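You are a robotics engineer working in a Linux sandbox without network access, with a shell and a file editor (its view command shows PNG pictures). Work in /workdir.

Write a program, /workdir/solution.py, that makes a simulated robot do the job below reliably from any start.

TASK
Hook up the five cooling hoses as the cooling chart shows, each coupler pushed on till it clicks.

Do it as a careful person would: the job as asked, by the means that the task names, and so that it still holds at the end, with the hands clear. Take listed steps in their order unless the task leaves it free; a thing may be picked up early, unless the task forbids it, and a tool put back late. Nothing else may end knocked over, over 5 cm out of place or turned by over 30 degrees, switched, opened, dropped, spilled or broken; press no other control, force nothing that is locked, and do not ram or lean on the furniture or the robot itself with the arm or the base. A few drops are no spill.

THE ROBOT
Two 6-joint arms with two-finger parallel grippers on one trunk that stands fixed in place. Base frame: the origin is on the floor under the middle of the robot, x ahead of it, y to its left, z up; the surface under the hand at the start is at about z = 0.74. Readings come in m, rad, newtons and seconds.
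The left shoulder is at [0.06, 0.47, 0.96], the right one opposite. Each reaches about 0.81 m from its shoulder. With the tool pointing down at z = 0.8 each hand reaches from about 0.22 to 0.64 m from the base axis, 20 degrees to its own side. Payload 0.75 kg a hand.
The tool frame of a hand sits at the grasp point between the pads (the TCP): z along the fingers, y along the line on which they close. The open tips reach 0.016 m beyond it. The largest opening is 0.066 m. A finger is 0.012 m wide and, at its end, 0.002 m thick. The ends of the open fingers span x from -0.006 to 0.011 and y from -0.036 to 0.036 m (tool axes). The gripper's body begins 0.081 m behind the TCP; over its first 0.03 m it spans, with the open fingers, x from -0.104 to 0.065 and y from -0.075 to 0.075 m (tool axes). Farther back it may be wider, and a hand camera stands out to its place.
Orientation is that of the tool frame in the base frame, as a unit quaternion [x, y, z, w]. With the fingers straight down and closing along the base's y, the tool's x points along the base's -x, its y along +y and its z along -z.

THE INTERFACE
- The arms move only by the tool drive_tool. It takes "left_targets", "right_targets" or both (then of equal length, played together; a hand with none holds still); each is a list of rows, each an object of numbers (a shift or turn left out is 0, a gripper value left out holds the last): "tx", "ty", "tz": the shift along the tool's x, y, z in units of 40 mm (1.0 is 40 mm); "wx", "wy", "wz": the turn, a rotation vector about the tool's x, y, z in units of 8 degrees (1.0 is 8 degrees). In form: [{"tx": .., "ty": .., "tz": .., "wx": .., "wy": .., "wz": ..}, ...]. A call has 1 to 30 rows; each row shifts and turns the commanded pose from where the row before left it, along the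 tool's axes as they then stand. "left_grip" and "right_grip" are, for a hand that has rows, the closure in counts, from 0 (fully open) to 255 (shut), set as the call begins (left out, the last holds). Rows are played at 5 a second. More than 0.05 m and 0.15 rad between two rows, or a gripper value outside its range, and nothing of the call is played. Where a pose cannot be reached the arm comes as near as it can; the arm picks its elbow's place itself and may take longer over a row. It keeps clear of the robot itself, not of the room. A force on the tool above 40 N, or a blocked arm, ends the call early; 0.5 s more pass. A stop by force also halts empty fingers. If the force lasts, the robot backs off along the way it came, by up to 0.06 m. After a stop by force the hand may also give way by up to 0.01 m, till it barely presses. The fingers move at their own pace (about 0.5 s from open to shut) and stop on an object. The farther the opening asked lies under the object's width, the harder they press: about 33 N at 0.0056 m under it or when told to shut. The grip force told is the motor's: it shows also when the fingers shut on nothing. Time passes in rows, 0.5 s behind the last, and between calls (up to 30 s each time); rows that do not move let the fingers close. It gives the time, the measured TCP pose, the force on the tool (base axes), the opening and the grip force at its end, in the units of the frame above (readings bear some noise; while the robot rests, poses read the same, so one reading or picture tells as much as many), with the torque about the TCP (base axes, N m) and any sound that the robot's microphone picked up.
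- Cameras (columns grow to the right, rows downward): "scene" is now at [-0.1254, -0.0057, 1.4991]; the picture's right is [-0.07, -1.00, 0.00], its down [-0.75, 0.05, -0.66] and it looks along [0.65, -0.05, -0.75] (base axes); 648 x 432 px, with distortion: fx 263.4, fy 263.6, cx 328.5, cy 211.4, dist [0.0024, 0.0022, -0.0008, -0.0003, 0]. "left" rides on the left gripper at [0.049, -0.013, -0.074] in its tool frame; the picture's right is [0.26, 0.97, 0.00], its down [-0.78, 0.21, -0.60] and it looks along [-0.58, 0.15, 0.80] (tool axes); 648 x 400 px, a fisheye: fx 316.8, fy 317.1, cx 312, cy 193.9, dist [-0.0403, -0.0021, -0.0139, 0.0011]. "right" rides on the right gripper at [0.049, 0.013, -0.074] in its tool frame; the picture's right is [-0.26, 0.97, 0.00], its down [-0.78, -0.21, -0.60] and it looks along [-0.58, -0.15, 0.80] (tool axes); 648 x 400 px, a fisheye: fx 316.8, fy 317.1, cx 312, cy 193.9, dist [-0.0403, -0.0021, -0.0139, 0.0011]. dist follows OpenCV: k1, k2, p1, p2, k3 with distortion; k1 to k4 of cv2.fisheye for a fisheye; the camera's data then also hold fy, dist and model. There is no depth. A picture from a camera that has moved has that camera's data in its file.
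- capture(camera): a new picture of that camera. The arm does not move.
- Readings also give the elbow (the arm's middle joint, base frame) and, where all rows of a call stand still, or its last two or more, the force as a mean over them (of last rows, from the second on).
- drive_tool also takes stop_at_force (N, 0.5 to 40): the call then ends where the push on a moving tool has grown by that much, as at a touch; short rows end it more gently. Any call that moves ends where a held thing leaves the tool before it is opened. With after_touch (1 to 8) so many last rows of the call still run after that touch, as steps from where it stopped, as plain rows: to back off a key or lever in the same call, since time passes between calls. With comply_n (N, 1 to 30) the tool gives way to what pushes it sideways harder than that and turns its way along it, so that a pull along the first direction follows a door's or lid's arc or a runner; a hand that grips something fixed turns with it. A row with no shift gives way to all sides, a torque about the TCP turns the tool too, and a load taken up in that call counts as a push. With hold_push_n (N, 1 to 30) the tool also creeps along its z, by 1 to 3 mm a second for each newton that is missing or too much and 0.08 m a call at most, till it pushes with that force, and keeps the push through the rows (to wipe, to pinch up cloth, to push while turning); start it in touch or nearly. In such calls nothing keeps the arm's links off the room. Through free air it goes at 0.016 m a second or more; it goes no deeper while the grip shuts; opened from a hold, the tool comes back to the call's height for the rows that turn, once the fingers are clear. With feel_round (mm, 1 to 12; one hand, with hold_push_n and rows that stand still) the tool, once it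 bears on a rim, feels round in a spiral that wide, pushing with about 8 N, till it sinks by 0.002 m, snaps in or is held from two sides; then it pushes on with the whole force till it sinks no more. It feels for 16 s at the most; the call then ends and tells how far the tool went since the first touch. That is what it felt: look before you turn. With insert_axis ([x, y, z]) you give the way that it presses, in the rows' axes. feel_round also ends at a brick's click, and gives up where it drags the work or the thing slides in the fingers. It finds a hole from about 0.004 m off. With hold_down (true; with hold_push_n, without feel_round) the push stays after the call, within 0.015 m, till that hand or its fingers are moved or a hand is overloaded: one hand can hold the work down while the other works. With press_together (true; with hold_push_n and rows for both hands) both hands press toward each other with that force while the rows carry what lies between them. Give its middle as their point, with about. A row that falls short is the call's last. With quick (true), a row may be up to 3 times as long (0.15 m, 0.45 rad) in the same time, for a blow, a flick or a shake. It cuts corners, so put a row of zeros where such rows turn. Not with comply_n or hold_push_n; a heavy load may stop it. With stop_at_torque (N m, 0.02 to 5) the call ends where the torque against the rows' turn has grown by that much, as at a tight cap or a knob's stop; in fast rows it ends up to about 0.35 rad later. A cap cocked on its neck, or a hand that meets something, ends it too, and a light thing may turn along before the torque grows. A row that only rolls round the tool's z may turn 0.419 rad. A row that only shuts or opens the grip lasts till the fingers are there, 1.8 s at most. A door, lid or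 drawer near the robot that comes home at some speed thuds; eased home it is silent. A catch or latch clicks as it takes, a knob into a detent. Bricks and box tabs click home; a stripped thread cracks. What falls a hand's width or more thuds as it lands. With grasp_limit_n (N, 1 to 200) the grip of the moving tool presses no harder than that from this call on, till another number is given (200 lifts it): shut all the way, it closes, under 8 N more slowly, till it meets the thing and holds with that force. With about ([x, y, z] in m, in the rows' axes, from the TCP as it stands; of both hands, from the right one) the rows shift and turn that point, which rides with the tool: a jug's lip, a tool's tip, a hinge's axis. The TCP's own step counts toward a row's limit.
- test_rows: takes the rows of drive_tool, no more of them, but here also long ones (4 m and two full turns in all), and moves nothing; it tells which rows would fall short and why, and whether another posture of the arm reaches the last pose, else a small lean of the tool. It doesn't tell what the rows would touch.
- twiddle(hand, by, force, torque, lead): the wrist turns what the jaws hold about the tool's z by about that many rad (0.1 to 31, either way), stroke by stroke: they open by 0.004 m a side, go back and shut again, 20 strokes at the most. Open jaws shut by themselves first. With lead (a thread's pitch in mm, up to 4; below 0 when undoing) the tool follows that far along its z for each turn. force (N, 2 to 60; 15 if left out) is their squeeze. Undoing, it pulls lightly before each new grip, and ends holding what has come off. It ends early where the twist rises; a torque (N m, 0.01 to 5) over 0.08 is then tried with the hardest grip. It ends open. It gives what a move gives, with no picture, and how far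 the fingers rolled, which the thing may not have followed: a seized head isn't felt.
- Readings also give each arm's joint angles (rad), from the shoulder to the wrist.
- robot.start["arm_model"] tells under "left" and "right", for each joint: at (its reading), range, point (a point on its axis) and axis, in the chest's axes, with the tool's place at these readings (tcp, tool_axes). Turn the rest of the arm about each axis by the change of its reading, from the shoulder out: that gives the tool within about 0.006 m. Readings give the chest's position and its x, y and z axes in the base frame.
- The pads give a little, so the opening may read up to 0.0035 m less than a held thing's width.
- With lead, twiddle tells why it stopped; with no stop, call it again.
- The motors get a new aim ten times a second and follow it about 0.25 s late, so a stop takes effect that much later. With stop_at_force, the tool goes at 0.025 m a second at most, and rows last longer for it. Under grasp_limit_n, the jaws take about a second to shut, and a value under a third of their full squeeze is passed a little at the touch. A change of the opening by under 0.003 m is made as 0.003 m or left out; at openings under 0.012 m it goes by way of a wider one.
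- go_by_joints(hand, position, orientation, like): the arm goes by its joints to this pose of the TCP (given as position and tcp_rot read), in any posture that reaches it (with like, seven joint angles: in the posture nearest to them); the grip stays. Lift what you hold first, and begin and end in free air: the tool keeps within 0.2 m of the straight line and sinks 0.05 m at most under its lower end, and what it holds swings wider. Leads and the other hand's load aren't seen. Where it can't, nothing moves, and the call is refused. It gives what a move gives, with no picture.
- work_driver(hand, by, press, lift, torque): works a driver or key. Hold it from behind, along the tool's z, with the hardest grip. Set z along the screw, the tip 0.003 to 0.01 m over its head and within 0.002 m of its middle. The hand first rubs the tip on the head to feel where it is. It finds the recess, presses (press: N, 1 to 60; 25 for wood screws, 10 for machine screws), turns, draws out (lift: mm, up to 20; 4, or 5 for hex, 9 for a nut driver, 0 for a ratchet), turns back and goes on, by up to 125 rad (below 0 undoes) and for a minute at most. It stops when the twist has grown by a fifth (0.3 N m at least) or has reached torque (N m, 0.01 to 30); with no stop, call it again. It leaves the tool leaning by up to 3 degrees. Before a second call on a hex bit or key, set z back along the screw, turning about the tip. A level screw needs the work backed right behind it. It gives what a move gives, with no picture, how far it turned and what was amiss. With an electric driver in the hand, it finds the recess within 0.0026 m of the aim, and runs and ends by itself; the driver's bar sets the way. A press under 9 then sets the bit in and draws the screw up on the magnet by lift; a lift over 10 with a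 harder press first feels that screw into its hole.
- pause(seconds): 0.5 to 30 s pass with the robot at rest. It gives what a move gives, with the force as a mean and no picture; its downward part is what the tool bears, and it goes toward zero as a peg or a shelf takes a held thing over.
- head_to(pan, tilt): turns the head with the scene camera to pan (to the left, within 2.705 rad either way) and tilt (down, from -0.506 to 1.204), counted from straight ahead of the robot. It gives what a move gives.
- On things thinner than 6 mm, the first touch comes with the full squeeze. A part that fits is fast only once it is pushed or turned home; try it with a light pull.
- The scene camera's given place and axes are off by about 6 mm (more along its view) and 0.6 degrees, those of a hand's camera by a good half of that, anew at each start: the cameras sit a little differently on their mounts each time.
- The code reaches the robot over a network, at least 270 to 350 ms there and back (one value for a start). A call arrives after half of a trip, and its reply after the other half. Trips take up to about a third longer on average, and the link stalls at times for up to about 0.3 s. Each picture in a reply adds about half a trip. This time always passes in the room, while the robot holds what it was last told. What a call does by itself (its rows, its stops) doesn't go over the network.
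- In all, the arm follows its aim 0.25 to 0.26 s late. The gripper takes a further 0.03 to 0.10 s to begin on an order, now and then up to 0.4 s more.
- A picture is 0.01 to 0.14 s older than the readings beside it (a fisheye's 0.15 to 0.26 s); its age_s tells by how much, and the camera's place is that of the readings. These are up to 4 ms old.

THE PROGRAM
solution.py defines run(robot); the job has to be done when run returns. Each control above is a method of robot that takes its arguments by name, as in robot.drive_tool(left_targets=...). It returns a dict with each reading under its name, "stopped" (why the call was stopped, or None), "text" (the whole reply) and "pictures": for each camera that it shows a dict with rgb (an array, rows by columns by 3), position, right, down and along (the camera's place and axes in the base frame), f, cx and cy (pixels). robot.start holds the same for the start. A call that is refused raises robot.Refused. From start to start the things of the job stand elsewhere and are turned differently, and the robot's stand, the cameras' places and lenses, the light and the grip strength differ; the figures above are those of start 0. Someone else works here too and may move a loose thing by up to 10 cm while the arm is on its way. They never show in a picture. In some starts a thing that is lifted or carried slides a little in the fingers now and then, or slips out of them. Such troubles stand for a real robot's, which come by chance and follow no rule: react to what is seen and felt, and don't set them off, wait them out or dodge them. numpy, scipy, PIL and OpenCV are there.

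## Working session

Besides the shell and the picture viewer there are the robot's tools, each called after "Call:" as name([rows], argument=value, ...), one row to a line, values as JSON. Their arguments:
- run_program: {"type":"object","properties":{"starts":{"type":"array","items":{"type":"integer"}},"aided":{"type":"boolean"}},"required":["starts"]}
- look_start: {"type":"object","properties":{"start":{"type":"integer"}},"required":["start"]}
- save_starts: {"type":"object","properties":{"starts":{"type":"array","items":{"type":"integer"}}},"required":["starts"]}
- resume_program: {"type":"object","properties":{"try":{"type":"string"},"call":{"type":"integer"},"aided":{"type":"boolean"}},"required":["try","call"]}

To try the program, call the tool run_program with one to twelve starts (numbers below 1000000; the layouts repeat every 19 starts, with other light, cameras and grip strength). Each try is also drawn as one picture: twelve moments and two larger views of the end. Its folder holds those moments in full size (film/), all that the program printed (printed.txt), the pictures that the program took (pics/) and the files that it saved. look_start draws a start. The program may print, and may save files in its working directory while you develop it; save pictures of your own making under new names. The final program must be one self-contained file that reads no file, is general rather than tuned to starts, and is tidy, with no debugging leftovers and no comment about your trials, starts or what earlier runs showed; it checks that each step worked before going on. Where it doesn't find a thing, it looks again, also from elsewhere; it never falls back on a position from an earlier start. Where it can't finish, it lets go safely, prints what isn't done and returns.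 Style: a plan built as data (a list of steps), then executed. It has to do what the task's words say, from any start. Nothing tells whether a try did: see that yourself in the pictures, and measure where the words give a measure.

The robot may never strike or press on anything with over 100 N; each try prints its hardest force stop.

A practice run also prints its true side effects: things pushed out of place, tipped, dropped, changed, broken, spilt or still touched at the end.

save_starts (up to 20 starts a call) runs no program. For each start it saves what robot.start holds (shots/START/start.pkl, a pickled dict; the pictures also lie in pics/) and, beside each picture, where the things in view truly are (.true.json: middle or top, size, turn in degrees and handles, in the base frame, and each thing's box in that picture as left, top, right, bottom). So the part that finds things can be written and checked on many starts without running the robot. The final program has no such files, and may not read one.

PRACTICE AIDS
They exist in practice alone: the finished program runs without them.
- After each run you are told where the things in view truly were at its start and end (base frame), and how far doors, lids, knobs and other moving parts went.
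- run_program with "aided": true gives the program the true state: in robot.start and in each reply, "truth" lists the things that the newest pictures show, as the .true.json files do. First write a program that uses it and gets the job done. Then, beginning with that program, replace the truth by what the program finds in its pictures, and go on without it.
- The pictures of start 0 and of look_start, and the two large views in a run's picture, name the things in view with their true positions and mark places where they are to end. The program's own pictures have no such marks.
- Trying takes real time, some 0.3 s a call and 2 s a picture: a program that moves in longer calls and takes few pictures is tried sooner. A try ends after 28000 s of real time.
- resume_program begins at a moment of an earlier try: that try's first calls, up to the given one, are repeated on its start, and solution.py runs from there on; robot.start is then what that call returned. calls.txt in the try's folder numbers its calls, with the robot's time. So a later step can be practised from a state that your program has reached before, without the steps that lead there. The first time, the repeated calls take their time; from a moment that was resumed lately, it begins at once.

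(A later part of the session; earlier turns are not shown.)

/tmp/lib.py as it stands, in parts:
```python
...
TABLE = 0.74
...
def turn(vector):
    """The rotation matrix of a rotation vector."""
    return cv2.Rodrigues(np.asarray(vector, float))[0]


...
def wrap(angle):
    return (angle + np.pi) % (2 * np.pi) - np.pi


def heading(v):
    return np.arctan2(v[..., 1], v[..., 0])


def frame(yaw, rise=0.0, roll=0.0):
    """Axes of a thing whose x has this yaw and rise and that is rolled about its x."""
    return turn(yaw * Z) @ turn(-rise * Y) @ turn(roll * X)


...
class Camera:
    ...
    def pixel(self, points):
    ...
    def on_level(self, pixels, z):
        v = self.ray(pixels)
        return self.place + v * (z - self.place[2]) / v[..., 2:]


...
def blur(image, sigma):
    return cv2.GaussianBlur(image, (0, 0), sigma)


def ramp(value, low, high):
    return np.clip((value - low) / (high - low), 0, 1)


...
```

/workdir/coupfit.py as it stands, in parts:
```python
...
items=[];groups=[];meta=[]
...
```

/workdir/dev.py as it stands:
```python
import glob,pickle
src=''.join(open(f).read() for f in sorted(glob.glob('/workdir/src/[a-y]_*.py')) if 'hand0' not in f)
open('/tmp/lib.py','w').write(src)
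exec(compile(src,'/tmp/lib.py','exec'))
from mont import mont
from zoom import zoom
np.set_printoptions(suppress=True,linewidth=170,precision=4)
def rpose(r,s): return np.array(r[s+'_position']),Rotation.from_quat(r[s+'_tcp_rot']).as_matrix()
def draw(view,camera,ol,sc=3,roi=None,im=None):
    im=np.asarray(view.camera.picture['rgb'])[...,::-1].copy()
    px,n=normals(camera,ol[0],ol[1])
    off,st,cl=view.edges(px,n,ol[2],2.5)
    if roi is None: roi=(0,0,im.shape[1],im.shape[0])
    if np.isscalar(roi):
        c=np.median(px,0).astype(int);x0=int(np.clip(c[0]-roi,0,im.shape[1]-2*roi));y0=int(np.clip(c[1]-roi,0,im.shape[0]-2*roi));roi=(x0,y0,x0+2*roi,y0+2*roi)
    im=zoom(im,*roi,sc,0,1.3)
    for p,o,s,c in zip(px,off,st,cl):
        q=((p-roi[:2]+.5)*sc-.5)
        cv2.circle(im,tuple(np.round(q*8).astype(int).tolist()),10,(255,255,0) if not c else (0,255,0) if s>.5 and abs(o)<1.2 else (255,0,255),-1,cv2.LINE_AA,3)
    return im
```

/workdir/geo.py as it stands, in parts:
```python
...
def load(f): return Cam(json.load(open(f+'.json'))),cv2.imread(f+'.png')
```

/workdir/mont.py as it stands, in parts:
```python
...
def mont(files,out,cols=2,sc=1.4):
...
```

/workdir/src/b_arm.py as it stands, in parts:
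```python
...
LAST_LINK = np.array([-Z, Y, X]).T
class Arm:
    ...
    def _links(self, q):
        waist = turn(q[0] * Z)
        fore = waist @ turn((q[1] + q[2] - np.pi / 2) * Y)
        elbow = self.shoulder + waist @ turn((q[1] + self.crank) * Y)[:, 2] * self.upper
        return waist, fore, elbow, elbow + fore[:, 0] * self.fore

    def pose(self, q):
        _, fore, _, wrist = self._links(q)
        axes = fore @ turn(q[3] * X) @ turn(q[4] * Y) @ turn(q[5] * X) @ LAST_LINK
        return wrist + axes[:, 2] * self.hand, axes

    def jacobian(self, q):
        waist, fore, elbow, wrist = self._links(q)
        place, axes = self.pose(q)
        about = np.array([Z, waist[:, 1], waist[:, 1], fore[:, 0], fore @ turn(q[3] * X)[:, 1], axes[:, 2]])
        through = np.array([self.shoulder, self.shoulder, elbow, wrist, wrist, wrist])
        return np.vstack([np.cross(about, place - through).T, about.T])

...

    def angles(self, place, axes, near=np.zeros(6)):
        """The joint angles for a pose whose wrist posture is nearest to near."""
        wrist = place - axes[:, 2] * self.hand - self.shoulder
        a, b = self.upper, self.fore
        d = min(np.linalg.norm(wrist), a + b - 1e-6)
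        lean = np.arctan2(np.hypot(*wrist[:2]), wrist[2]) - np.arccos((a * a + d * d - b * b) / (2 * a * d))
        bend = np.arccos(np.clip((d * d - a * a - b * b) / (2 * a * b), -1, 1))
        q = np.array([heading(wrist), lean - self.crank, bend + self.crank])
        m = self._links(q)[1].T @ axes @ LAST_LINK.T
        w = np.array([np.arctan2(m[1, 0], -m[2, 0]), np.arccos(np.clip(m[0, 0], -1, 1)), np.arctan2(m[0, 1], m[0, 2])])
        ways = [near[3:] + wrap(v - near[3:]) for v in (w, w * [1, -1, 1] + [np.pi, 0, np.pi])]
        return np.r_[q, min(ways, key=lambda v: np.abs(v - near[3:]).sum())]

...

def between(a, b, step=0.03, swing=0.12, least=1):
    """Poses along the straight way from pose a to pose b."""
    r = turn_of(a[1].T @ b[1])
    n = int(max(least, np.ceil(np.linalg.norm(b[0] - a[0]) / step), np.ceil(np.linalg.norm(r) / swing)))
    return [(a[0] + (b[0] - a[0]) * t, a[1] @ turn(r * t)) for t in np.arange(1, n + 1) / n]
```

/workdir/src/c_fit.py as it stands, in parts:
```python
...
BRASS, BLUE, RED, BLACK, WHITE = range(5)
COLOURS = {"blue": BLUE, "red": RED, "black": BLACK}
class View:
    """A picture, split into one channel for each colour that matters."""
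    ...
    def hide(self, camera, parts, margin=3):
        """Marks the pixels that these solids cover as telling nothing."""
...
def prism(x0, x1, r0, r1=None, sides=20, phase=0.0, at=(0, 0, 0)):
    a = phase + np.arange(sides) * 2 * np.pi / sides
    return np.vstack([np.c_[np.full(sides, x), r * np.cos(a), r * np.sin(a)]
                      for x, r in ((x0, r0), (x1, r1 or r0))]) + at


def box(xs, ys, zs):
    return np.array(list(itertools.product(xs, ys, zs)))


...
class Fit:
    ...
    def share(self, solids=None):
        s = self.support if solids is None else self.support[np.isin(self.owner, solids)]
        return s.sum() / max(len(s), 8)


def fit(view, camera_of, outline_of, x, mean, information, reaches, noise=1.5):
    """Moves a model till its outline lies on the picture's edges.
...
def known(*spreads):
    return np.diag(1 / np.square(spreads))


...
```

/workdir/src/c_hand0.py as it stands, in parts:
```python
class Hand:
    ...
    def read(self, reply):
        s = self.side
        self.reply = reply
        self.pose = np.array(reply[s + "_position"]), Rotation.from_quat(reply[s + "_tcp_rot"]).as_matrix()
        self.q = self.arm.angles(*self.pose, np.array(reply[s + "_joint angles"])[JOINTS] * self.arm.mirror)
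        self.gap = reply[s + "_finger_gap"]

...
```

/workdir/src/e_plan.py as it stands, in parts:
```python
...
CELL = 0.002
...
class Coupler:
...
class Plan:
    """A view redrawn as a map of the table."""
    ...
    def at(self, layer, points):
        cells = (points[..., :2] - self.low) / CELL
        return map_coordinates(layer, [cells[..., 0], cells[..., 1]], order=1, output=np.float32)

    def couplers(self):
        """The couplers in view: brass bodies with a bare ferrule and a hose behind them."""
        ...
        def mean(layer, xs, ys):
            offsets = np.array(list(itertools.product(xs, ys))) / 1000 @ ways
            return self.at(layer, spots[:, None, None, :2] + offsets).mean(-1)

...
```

```bash
cd /workdir && rm src/c_hand0.py
python - <<'EOF'
s=open('src/b_arm.py').read()
a=s.index("    def angles(self");b=s.index("def between(")
s=s[:a]+'''    def angles(self, place, axes):
        """The joint angles for a pose, with the elbow up and the wrist bent down."""
        wrist = place - axes[:, 2] * self.hand - self.shoulder
        a, b = self.upper, self.fore
        d = min(np.linalg.norm(wrist), a + b - 1e-6)
        lean = np.arctan2(np.hypot(*wrist[:2]), wrist[2]) - np.arccos((a * a + d * d - b * b) / (2 * a * d))
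        bend = np.arccos(np.clip((d * d - a * a - b * b) / (2 * a * b), -1, 1))
        q = np.array([heading(wrist), lean - self.crank, bend + self.crank])
        m = self._links(q)[1].T @ axes @ LAST_LINK.T
        return np.r_[q, np.arctan2(m[1, 0], -m[2, 0]), np.arccos(np.clip(m[0, 0], -1, 1)), np.arctan2(m[0, 1], m[0, 2])]

    def strain(self, poses):
        """How awkward a run of poses is: 0 if easy, infinite if out of reach, at a stop or with a straight wrist."""
        stretch = max(self.stretch(*pose) for pose in poses)
        if stretch > 0.985:
            return np.inf
        q = np.array([self.angles(*pose) for pose in poses])
        room = min((q - self.low).min(), (self.high - q).min())
        if room < 0.12 or q[:, 4].min() < 0.17 or np.abs(np.diff(q, axis=0)).max(initial=0) > 2:
            return np.inf
        return (3 * ramp(stretch, 0.94, 0.985) ** 2 + 2 * ramp(q[:, 4].min(), 0.45, 0.17) ** 2
                + ramp(room, 0.4, 0.12) ** 2)

    def play(self, q):
        """How far each joint sags under the arm's weight, and how far friction holds it back (rad)."""
        lever = -self.jacobian(q)[2]
        sag = lever * [0, 0.041, 0.026, 0.045, 0.031, 0]
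        return sag, [0.0046, 0.0028, 0.0034, 0.0044, 0.0022, 0.0047] + np.abs(lever) * [0, 0.0224, 0.0168, 0, 0.018, 0]


'''+s[b:]
open('src/b_arm.py','w').write(s)
s=open('src/d_models.py').read()
s=s[:s.index('PORTS = ')]+'''# A coupler's frame is at its middle, with x toward its mouth.
MOUTH, TAIL, GRIP_AT = 0.022, -0.022, -0.0012
HOSE_LENGTH = 0.36


def coupler_parts(colour):
    return [(prism(-0.034, TAIL, 0.0043), colour), (prism(TAIL, -0.0085, 0.0062), None),
            (prism(-0.0085, 0.006, 0.0109, sides=6, phase=np.pi / 2), BRASS), (prism(0.006, 0.0103, 0.0097), colour),
            (np.vstack([prism(0.0103, 0.0211, 0.0098), prism(0.0211, MOUTH, 0.0098, 0.0089)]), BRASS)]


def fit_coupler(view, guess, spreads, reaches=(12, 8, 5, 3, 3), starts=((0, 0),)):
    """Refines a coupler's pose. The spreads are for its shift along its own axes, its yaw and its rise."""
    parts, eye = coupler_parts(guess.colour), view.camera

    def moved(x):
        return Coupler(guess.colour, guess.place + frame(guess.yaw, guess.rise) @ x[:3],
                       guess.yaw + x[3], rise=guess.rise + x[4], roll=guess.roll + x[5])

    def camera_of(x):
        c = moved(x)
        axes = c.axes
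        return eye.at(axes.T @ (eye.place - c.place), axes.T @ eye.axes)

    def outline_of(place):
        order = sorted(parts, key=lambda part: abs(part[0][:, 0].mean() - place[0]))
        edge = outline(order, place, -place, 0.008)
        return [a[edge[0][:, 0] > -0.0335] for a in edge]

    best = max((fit(view, camera_of, outline_of, [along, 0, 0, 0, rise, roll], [0, 0, 0, 0, 0, roll],
                    known(*spreads, 0.5), reaches)
                for along, rise in starts for roll in (0, np.pi / 6)), key=Fit.share)
    found = moved(best.x)
    found.score = best.support.sum() / max(len(best.support), 60)
    return found


# The rig's frame is on the table under the middle of the mould's face, with x into the mould.
PORTS = dict(zip("AB123456CD", 0.05 * np.array([5.5, 4.5, 2.5, 1.5, 0.5, -0.5, -1.5, -2.5, -4.5, -5.5])))
PORT_HEIGHT, NIPPLE_TIP, SEATED = 0.045, -0.0219, -0.0335
BODIES = [(box([0, 0.05], [0.1956, 0.3044], [0.0069, 0.0705]), BLUE),
          (box([0, 0.05], [-0.3044, -0.1956], [0.0069, 0.0705]), RED),
          (box([0, 0.13], [-0.154, 0.154], [0, 0.09]), None)]
FRONTS = [(box([-0.0022], [-0.15, 0.15], [0.0688, 0.089]), WHITE), (box([0], [-0.175, 0.175], [0, 0.0165]), BLACK)]


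def nipple_parts(port):
    at = (0, PORTS[port], PORT_HEIGHT)
    return [(prism(NIPPLE_TIP, NIPPLE_TIP + 1e-4, 0.0026, at=at), BLACK),
            (np.vstack([prism(NIPPLE_TIP, -0.019, 0.0034, 0.0043, at=at), prism(-0.019, -0.0162, 0.0043, at=at)]), BRASS),
            (prism(-0.0162, -0.0085, 0.0038, at=at), BRASS),
            (prism(-0.0085, -0.001, 0.009, sides=6, phase=np.pi / 2, at=at), BRASS)]


class Rig:
    """The mould between its supply and return blocks."""

    def __init__(self, place, yaw):
        self.place, self.yaw, self.axes = np.array(place), yaw, frame(yaw)
        self.taken = {}     # port: colour of the coupler on it

    def point(self, local):
        return self.place + np.asarray(local) @ self.axes.T

    def port(self, name, along=0.0):
        return self.point([along, PORTS[name], PORT_HEIGHT])

    def local(self, points):
        return (points - self.place) @ self.axes

    def seen_by(self, camera):
        return camera.at(self.local(camera.place), self.axes.T @ camera.axes)

    def seated_parts(self):
        return [(prism(SEATED - 0.012, 0, 0.012, sides=8, at=(0, PORTS[p], PORT_HEIGHT)), None) for p in self.taken]

    def outline(self, eye, spacing=0.012):
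        """The rig's visible edges from a place in its own frame; the long ones are thinned out."""
        near = sorted((p for p in PORTS if p not in self.taken and abs(PORTS[p] - eye[1]) < 2 * abs(eye[0])),
                      key=lambda p: abs(PORTS[p] - eye[1]))
        small = self.seated_parts() + [part for p in near for part in nipple_parts(p)]
        bodies = sorted(BODIES, key=lambda part: abs(part[0][:, 1].mean() - eye[1]))
        edge = outline(small + FRONTS + bodies, eye, X, spacing)
        points, _, kinds, owner = edge
        keep = ((owner < len(small)) | (np.arange(len(owner)) % 3 == 0)) & ~((kinds == WHITE) & (points[:, 2] > 0.085))
        return [a[keep] for a in edge]

    def hide_in(self, view):
        whole = [(box([-0.002, 0.14], [-0.178, 0.178], [0, 0.0165]), None)]
        view.hide(self.seen_by(view.camera), whole + BODIES + self.seated_parts()
                  + [(prism(NIPPLE_TIP, 0, 0.009, sides=8, at=(0, y, PORT_HEIGHT)), None) for y in PORTS.values()], 1)
'''
open('src/d_models.py','w').write(s)
EOF
cat >> src/e_plan.py <<'EOF'

    def trace(self, colour, start, way, ends):
        """Follows a hose from start. Gives the cost and path to each (point, way) of ends, then of the best open end."""
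        step, bends = 0.008, np.radians([-24, -14, -7, 0, 7, 14, 24])
        own = self.maps[..., colour]
        covered = np.maximum(cv2.dilate(np.delete(self.maps, colour, 2).max(2), np.ones((3, 3))), ~self.clear)
        price = (1 - np.maximum(blur(own, 0.8) * 1.15, 0.62 * covered).clip(0, 1)).astype(np.float32) ** 1.3
        price = cv2.copyMakeBorder(price[1:-1, 1:-1], 1, 1, 1, 1, cv2.BORDER_CONSTANT, value=0.4)
        paths = np.array([[start[:2] + np.array([dx, dy])] for dx in (-0.003, 0, 0.003) for dy in (-0.003, 0, 0.003)])
        ways, costs = np.full(len(paths), way), np.zeros(len(paths))
        best = [(np.inf, None)] * (len(ends) + 1)
        for n in range(1, int(1.2 * HOSE_LENGTH / step)):
            parent = np.repeat(np.arange(len(paths)), len(bends))
            bend = np.tile(bends, len(paths))
            ways = ways[parent] + bend
            stride = step * np.c_[np.cos(ways), np.sin(ways)]
            tips = paths[parent, -1] + stride
            costs = costs[parent] + 0.5 * (self.at(price, tips) + self.at(price, tips - stride / 2)) + 1.2 * bend ** 2
            order = np.argsort(costs)
            cells = np.round(np.c_[tips[order] / 0.004, wrap(ways[order]) / 0.25]).astype(np.int64) @ [1 << 24, 1 << 12, 1]
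            keep = order[np.sort(np.unique(cells, return_index=True)[1])[:2500]]
            paths = np.concatenate([paths[parent[keep]], tips[keep, None]], 1)
            ways, costs = ways[keep], costs[keep]
            if n * step > 0.75 * HOSE_LENGTH:
                misfit = costs + 0.5 * ((n * step - HOSE_LENGTH) / 0.02) ** 2
                totals = [misfit + np.square(paths[:, -1] - point[:2]).sum(1) / 0.008 ** 2
                          + (wrap(ways - out - np.pi) / 0.5) ** 2 for point, out in ends] + [misfit]
                best = [min(old, (total.min(), paths[total.argmin()]), key=lambda pair: pair[0])
                        for old, total in zip(best, totals)]
        return best
EOF
sed -i 's/return map_coordinates(layer, \[cells\[..., 0\], cells\[..., 1\]\], order=1, output=np.float32)/return map_coordinates(layer, [cells[..., 0], cells[..., 1]], order=1, mode="nearest")/' src/e_plan.py
cat > src/f_scene.py <<'EOF'


# -------------------------------------------------------------- the whole scene

def find_rig(view):
    """The rig in a scene view, from its blue and its red block; None if they aren't there."""
    plan = Plan(view, (0.35, -0.6), (0.8, 0.6), TABLE + PORT_HEIGHT)
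    blue, red = (cv2.blur(plan.maps[..., k], (45, 25)) for k in (BLUE, RED))
    half = round(0.25 / CELL)
    blue, red = (cv2.dilate(m, np.ones((15, 1))) * 0.7 + m * 0.3 for m in (blue, red))
    both = blue[:, 2 * half:] * red[:, :-2 * half]
    if both.max() < 0.1:
        return None
    i, j = np.argwhere(both > 0.9 * both.max()).mean(0)
    place = np.r_[plan.low + np.array([i, j + half]) * CELL - [0.02, 0], TABLE]
    rig, eye = Rig(place, 0.0), view.camera

    def camera_of(x):
        return Rig(place + [*x[:2], 0], x[2]).seen_by(eye.at(eye.place + Z * x[3], eye.axes))

    best = max((fit(view, camera_of, lambda e: rig.outline(e, 0.003), [d, 0, yaw, 0], np.zeros(4),
                    known(0.03, 0.03, 0.1, 0.01), (8, 6, 4, 3, 2, 2))
                for d in (-0.015, 0, 0.015) for yaw in (-0.06, 0, 0.06)), key=Fit.share)
    return Rig(place + [*best.x[:2], 0], best.x[2]) if best.share() > 0.25 else None


def align_scene(view, rig, shift):
    """The scene camera, corrected so that it shows the rig where the hands found it; shift is a first guess."""
    eye = view.camera

    def corrected(x):
        return eye.at(eye.place + x[:3], turn(x[3:]) @ eye.axes)

    best = fit(view, lambda x: rig.seen_by(corrected(x)), lambda e: rig.outline(e, 0.003), [*shift, 0, 0, 0],
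               np.zeros(6), known(0.01, 0.01, 0.01, 0.008, 0.008, 0.008), (6, 4, 3, 2, 2))
    return corrected(best.x)


@dataclass
class Hose:
    colour: int
    ends: list          # each a loose Coupler, the name of the port that it is on, or None if it isn't seen
    path: np.ndarray    # on the map, from the first end to the second
    doubt: float        # near 0 if no other way of pairing the ends comes into question


def pairings(items):
    """All ways to split items into pairs and singles."""
    if not items:
        yield []
        return
    for other in [None] + items[1:]:
        for rest in pairings([i for i in items[1:] if i != other]):
            yield [(items[0], other)] + rest


def find_hoses(plan, camera, rig, counts):
    """The hoses on a map, each with its ends. counts tells how many there are of each colour."""
    hoses, loose = [], plan.couplers()
    loose = [c for c in loose if rig.local(c.place)[0] < -0.005 or abs(rig.local(c.place)[1]) > 0.31]
    for colour, count in counts.items():
        ends = [p for p in rig.taken if rig.taken[p] == colour]
        tails = [camera.on_level(camera.pixel([rig.port(p, SEATED + TAIL - d) for d in (0, 0.01)]), plan.level)
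                 for p in ends]
        tails = [(a, heading(b - a)) for a, b in tails]
        for c in [c for c in loose if c.colour == colour][:2 * count - len(ends)]:
            ends.append(c)
            tails.append((c.point(TAIL), c.yaw + np.pi))
        traces = [plan.trace(colour, *tail, tails) for tail in tails]

        def link(i, j):
            if j is None:
                return traces[i][-1][0] + 6, traces[i][-1][1]
            there, back = traces[i][j], traces[j][i]
            return (there[0], there[1]) if there[0] <= back[0] else (back[0], back[1][::-1])

        options = sorted(((sum(link(*pair)[0] for pair in pairs), pairs) for pairs in pairings(list(range(len(ends))))),
                         key=lambda option: option[0])
        least, pairs = options[0]
        for i, j in pairs:
            rivals = [cost for cost, other in options
                      if any(b is not None and (a, b) != (i, j) and {a, b} & {i, j} for a, b in other)]
            doubt = np.exp((least - min(rivals, default=np.inf)) / 2) if count > 1 else 0.0
            hoses.append(Hose(colour, [ends[i], None if j is None else ends[j]], link(i, j)[1], doubt))
    return hoses
EOF
cat >> dev.py <<'EOF'
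def drawplan(P,hoses,sc=1.5):
    m=np.clip(P.maps[...,[1,0,2]]+P.maps[...,[0]]*[0,0,1]+P.maps[...,[3]]*.6+~P.clear[...,None]*.15,0,1)
    im=cv2.resize((m[::-1,::-1]*255).astype(np.uint8),None,fx=sc,fy=sc);H,W=P.clear.shape
    f=lambda p:np.round((np.array([W,H])-.5-((np.asarray(p)[...,:2]-P.low)/CELL)[...,::-1])*sc-.5).astype(np.int32)
    for h in hoses:
        cv2.polylines(im,[f(h.path)],False,(0,255,0),1)
        for e in h.ends:
            if isinstance(e,Coupler): cv2.arrowedLine(im,tuple(f(e.point(TAIL)).tolist()),tuple(f(e.point(.03)).tolist()),(255,0,255),1)
    return im
EOF
cat > t.py <<'EOF'
exec(open('dev.py').read())
import time
ims=[]
for s in range(10):
    r=pickle.load(open(f'runs/004_start{s}/log.pkl','rb'))[1]
    t=time.time();v=View(r['pictures']['scene']);rig=find_rig(v);t1=time.time()-t
    v.camera=align_scene(v,rig,[0,0,0]);rig.hide_in(v)
    P=Plan(v,(.15,-.62),(.62,.62));H=find_hoses(P,v.camera,rig,{BLUE:2,RED:2,BLACK:1});t=time.time()-t
    cs=[e for h in H for e in h.ends if e]
    T=[t for t in r['truth'] if 'coupler' in t['name']];tp=np.array([t['centre'] for t in T])
    out=[];ex=[]
    for c in cs:
        d=np.linalg.norm(tp[:,:2]-c.place[:2],axis=1);k=d.argmin()
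        if d[k]<.03: out.append(np.r_[(c.place-tp[k])[:2]*1000,np.degrees(wrap(c.yaw-np.radians(T[k]['yaw']+90))),c.score,COLOURS[T[k]['name'].split()[0]]==c.colour])
        else: ex.append((c.place[:2].round(2).tolist(),round(float(c.score),2)))
    o=np.array(out);print(s,rig.place[:2],np.degrees(rig.yaw).round(1),len(o),'mean',o.mean(0).round(1),'maxdev',np.abs(o-o.mean(0)).max(0).round(1),'minscore',o[:,3].min().round(2),ex,round(t1,1),round(t,1))
    print('    ',[(len(h.path)*8-8,round(float(h.doubt),3)) for h in H])
    ims.append(drawplan(P,H,1.4))
mont(ims,'v/a.png',2,1)
EOF
python t.py
```

```text
0 [0.5587 0.0962] -0.1 10 mean [ 6.5 -1.1 35.9  0.7  1. ] maxdev [  3.5   1.9 143.7   0.1   0. ] minscore 0.63 [] 1.1 2.9
     [(408, 0.0), (408, 0.0), (408, 0.0), (400, 0.0), (400, 0.0)]
1 [ 0.498  -0.0104] 0.2 10 mean [ -2.  -10.4  -1.    0.8   1. ] maxdev [2.  2.6 3.5 0.1 0. ] minscore 0.67 [] 1.1 3.1
     [(360, 0.0), (408, 0.0), (400, 0.0), (408, 0.0), (408, 0.0)]
2 [ 0.5711 -0.0394] -0.8 10 mean [19.2 10.8 -0.6  0.7  1. ] maxdev [3.2 3.2 5.5 0.2 0. ] minscore 0.54 [] 1.1 3.1
     [(400, 0.0), (352, 0.0), (408, 0.001), (408, 0.001), (400, 0.0)]
3 [ 0.5153 -0.005 ] 0.4 10 mean [12.7 -7.   0.3  0.7  1. ] maxdev [4.7 3.  2.7 0.3 0. ] minscore 0.35 [] 1.1 2.9
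     [(384, 0.0), (400, 0.0), (336, 0.0), (336, 0.528), (360, 0.528), (408, 0.0)]
4 [0.5129 0.0083] 0.2 10 mean [ 9.   8.4 -0.5  0.6  1. ] maxdev [2.  2.6 4.5 0.2 0. ] minscore 0.44 [] 1.1 2.7
     [(400, 0.0), (408, 0.0), (408, 0.0), (400, 0.0), (400, 0.0)]
5 [ 0.5564 -0.0469] -1.0 10 mean [ 4.   3.1 -1.2  0.7  1. ] maxdev [6.  2.9 5.2 0.2 0. ] minscore 0.54 [] 1.0 2.7
     [(400, 0.0), (408, 0.0), (408, 0.0), (400, 0.0), (400, 0.0)]
6 [ 0.5653 -0.0446] 0.2 10 mean [13.4  4.6 -0.6  0.7  1. ] maxdev [2.4 1.6 4.1 0.2 0. ] minscore 0.49 [] 1.0 2.8
     [(272, 0.0), (392, 0.0), (408, 0.0), (408, 0.0), (400, 0.0)]
7 [ 0.5459 -0.102 ] -0.2 10 mean [-5.6 -1.8 -1.   0.7  1. ] maxdev [2.6 3.8 5.5 0.3 0. ] minscore 0.42 [] 1.0 2.8
     [(392, 0.0), (400, 0.0), (400, 0.001), (400, 0.001), (400, 0.0)]
8 [0.5626 0.0602] -0.0 10 mean [12.1 10.1  0.7  0.8  1. ] maxdev [2.1 2.1 3.8 0.2 0. ] minscore 0.57 [] 1.1 2.8
     [(408, 0.0), (408, 0.0), (408, 0.0), (392, 0.0), (392, 0.0)]
9 [ 0.5117 -0.058 ] -0.6 10 mean [10.6 -8.1 -2.3  0.7  1. ] maxdev [3.4 3.9 4.8 0.1 0. ] minscore 0.58 [] 1.0 2.8
     [(400, 0.0), (400, 0.0), (408, 0.0), (384, 0.0), (408, 0.0)]
```

View /workdir/v/a.png

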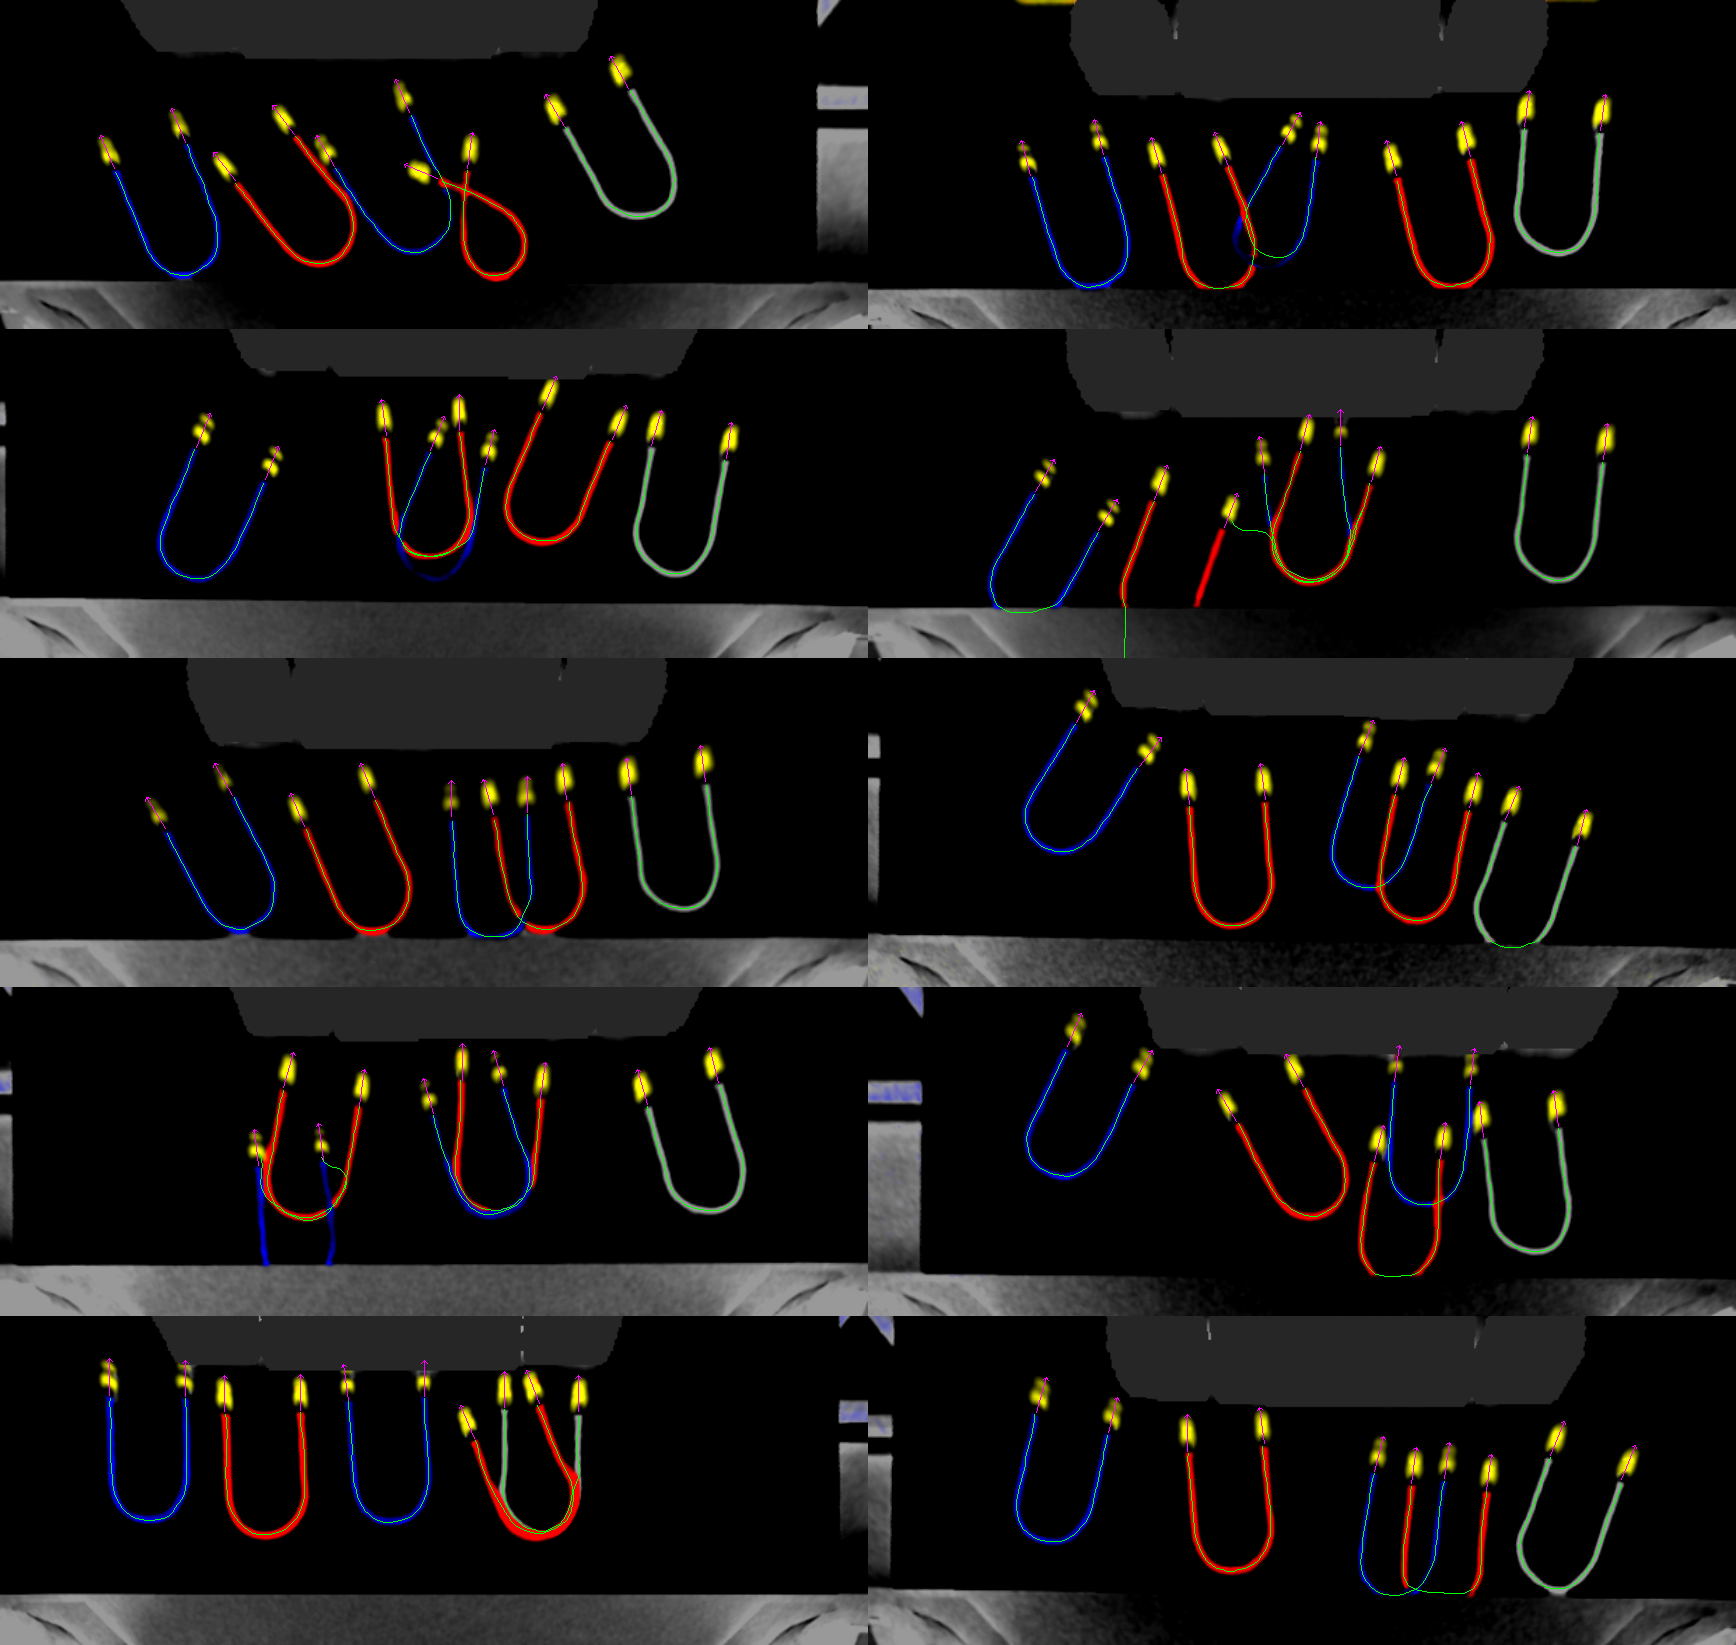

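```bash
cd /workdir; ls; ls src runs | head -100; cat src/a_core.py src/b_arm.py
```

```text
ba1.py
coupfit.py
data.py
dev.py
geo.py
kin.py
mont.py
montage.py
pics
rig.pkl
rigfit.py
runs
shapefit.py
shots
solution.py
src
start0
summ.py
t.py
t1.py
t2.py
t3.py
t4.py
v
x1.py
x2.py
x3.py
x4.py
x5.py
x6.py
x7.py
x8.py
x9.py
xlib.py
zoom.py
runs:
002_start1
003_start14
004_start0
004_start1
004_start2
004_start3
004_start4
004_start5
004_start6
004_start7
004_start8
004_start9
005_start14
006_start14
007_start14
008_start14
009_start14
010_start14
011_start14
012_start14
013_start1
013_start2
013_start3
013_start7

src:
a_core.py
b_arm.py
c_fit.py
d_models.py
e_plan.py
f_scene.py
"""Hooks up the five cooling hoses as the cooling chart shows."""
import itertools
from dataclasses import dataclass

import cv2
import numpy as np
from scipy.ndimage import map_coordinates
from scipy.optimize import least_squares
from scipy.spatial.transform import Rotation

X, Y, Z = np.eye(3)
TABLE = 0.74
SIDES = {"left": 1, "right": -1}


# ------------------------------------------------------------------ geometry

def turn(vector):
    """The rotation matrix of a rotation vector."""
    return cv2.Rodrigues(np.asarray(vector, float))[0]


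def turn_of(matrix):
    return Rotation.from_matrix(matrix).as_rotvec()


def unit(v):
    return v / np.linalg.norm(v, axis=-1, keepdims=True)


def wrap(angle):
    return (angle + np.pi) % (2 * np.pi) - np.pi


def heading(v):
    return np.arctan2(v[..., 1], v[..., 0])


def frame(yaw, rise=0.0, roll=0.0):
    """Axes of a thing whose x has this yaw and rise and that is rolled about its x."""
    return turn(yaw * Z) @ turn(-rise * Y) @ turn(roll * X)


def leaning(pitch):
    """Tool axes with the fingers down, closing along y, and their tips swung forward by pitch."""
    return turn(-pitch * Y) @ np.diag([-1.0, 1.0, -1.0])


class Camera:
    """A lens at a place; its axes are right, down and along."""

    def __init__(self, picture, place=None, axes=None):
        self.picture = picture
        if place is None:
            place = np.array(picture["position"], float)
            axes = np.array([picture[k] for k in ("right", "down", "along")], float).T
            axes = Rotation.from_matrix(axes).as_matrix()
        self.place, self.axes = place, axes
        self.f = np.array([picture["f"], picture.get("fy", picture["f"])])
        self.centre = np.array([picture["cx"], picture["cy"]])
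        self.k = np.array(picture.get("dist", np.zeros(5)))
        self.fisheye = picture.get("model") == "fisheye"

    def at(self, place, axes):
        return Camera(self.picture, place, axes)

    def _bend(self, t):
        k, t2 = self.k, t * t
        return 1 + t2 * (k[0] + t2 * (k[1] + t2 * (k[2] + t2 * k[3])))

    def _distort(self, x, y):
        k, r2 = self.k, x * x + y * y
        g = r2 * (k[0] + r2 * (k[1] + r2 * k[4]))
        return np.stack([x * g + 2 * k[2] * x * y + k[3] * (r2 + 2 * x * x),
                         y * g + 2 * k[3] * x * y + k[2] * (r2 + 2 * y * y)], -1)

    def pixel(self, points):
        q = (np.asarray(points, float) - self.place) @ self.axes
        if self.fisheye:
            r = np.hypot(q[..., 0], q[..., 1]) + 1e-12
            t = np.arctan2(r, q[..., 2])
            m = q[..., :2] * (t * self._bend(np.minimum(t, 1.2)) / r)[..., None]
        else:
            m = q[..., :2] / q[..., 2:]
            m = m + self._distort(m[..., 0], m[..., 1])
        return m * self.f + self.centre

    def ray(self, pixels):
        m = (np.asarray(pixels, float) - self.centre) / self.f
        if self.fisheye:
            t = d = np.linalg.norm(m, axis=-1, keepdims=True) + 1e-12
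            for _ in range(8):
                t = d / self._bend(np.minimum(t, 1.2))
            v = np.concatenate([m * np.sin(t) / d, np.cos(t)], -1)
        else:
            v = m
            for _ in range(5):
                v = m - self._distort(v[..., 0], v[..., 1])
            v = unit(np.concatenate([v, np.ones_like(v[..., :1])], -1))
        return v @ self.axes.T

    def on_level(self, pixels, z):
        v = self.ray(pixels)
        return self.place + v * (z - self.place[2]) / v[..., 2:]


def sample(image, pixels):
    """The image's values at a grid of pixels, interpolated."""
    p = np.asarray(pixels, np.float32)
    return cv2.remap(image, p[..., 0], p[..., 1], cv2.INTER_LINEAR)


def blur(image, sigma):
    return cv2.GaussianBlur(image, (0, 0), sigma)


def ramp(value, low, high):
    return np.clip((value - low) / (high - low), 0, 1)


# ---------------------------------------------------------------------- arms

JOINTS = [0, 1, 3, 4, 5, 6]
STIFFNESS = np.array([78.0, 200.0, 190.0, 40.0, 90.0, 25.0])    # N m per rad
LAST_LINK = np.array([-Z, Y, X]).T


class Arm:
    """Kinematics of one arm. Its angles are the readings, mirrored for the left arm."""

    def __init__(self, start, side):
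        model = start["arm_model"][side]
        _, shoulder, _, elbow, _, wrist, _ = np.array(model["point"])
        self.shoulder = shoulder + np.array(start["chest position"])
        self.upper = np.linalg.norm(elbow - shoulder)
        self.fore = np.linalg.norm(wrist - elbow)
        self.hand = np.linalg.norm(np.array(model["tcp"]) - wrist)
        forward = np.cross(model["axis"][1], Z)
        self.crank = np.arctan2((elbow - shoulder) @ forward, (elbow - shoulder)[2]) - model["at"][1]
        self.mirror = np.array([-SIDES[side], 1, 1, -SIDES[side], 1, -SIDES[side]])
        self.low, self.high = np.array(model["range"])[JOINTS].T

    def _links(self, q):
        waist = turn(q[0] * Z)
        fore = waist @ turn((q[1] + q[2] - np.pi / 2) * Y)
        elbow = self.shoulder + waist @ turn((q[1] + self.crank) * Y)[:, 2] * self.upper
        return waist, fore, elbow, elbow + fore[:, 0] * self.fore

    def pose(self, q):
        _, fore, _, wrist = self._links(q)
        axes = fore @ turn(q[3] * X) @ turn(q[4] * Y) @ turn(q[5] * X) @ LAST_LINK
        return wrist + axes[:, 2] * self.hand, axes

    def jacobian(self, q):
        waist, fore, elbow, wrist = self._links(q)
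        place, axes = self.pose(q)
        about = np.array([Z, waist[:, 1], waist[:, 1], fore[:, 0], fore @ turn(q[3] * X)[:, 1], axes[:, 2]])
        through = np.array([self.shoulder, self.shoulder, elbow, wrist, wrist, wrist])
        return np.vstack([np.cross(about, place - through).T, about.T])

    def stretch(self, place, axes):
        """The distance from shoulder to wrist that a pose asks for, as a share of the arm's length."""
        return np.linalg.norm(place - axes[:, 2] * self.hand - self.shoulder) / (self.upper + self.fore)

    def angles(self, place, axes):
        """The joint angles for a pose, with the elbow up and the wrist bent down."""
        wrist = place - axes[:, 2] * self.hand - self.shoulder
        a, b = self.upper, self.fore
        d = min(np.linalg.norm(wrist), a + b - 1e-6)
        lean = np.arctan2(np.hypot(*wrist[:2]), wrist[2]) - np.arccos((a * a + d * d - b * b) / (2 * a * d))
        bend = np.arccos(np.clip((d * d - a * a - b * b) / (2 * a * b), -1, 1))
        q = np.array([heading(wrist), lean - self.crank, bend + self.crank])
        m = self._links(q)[1].T @ axes @ LAST_LINK.T
        return np.r_[q, np.arctan2(m[1, 0], -m[2, 0]), np.arccos(np.clip(m[0, 0], -1, 1)), np.arctan2(m[0, 1], m[0, 2])]

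    def strain(self, poses):
        """How awkward a run of poses is: 0 if easy, infinite if out of reach, at a stop or with a straight wrist."""
        stretch = max(self.stretch(*pose) for pose in poses)
        if stretch > 0.985:
            return np.inf
        q = np.array([self.angles(*pose) for pose in poses])
        room = min((q - self.low).min(), (self.high - q).min())
        if room < 0.12 or q[:, 4].min() < 0.17 or np.abs(np.diff(q, axis=0)).max(initial=0) > 2:
            return np.inf
        return (3 * ramp(stretch, 0.94, 0.985) ** 2 + 2 * ramp(q[:, 4].min(), 0.45, 0.17) ** 2
                + ramp(room, 0.4, 0.12) ** 2)

    def play(self, q):
        """How far each joint sags under the arm's weight, and how far friction holds it back (rad)."""
        lever = -self.jacobian(q)[2]
        sag = lever * [0, 0.041, 0.026, 0.045, 0.031, 0]
        return sag, [0.0046, 0.0028, 0.0034, 0.0044, 0.0022, 0.0047] + np.abs(lever) * [0, 0.0224, 0.0168, 0, 0.018, 0]


def between(a, b, step=0.03, swing=0.12, least=1):
    """Poses along the straight way from pose a to pose b."""
    r = turn_of(a[1].T @ b[1])
    n = int(max(least, np.ceil(np.linalg.norm(b[0] - a[0]) / step), np.ceil(np.linalg.norm(r) / swing)))
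    return [(a[0] + (b[0] - a[0]) * t, a[1] @ turn(r * t)) for t in np.arange(1, n + 1) / n]
```

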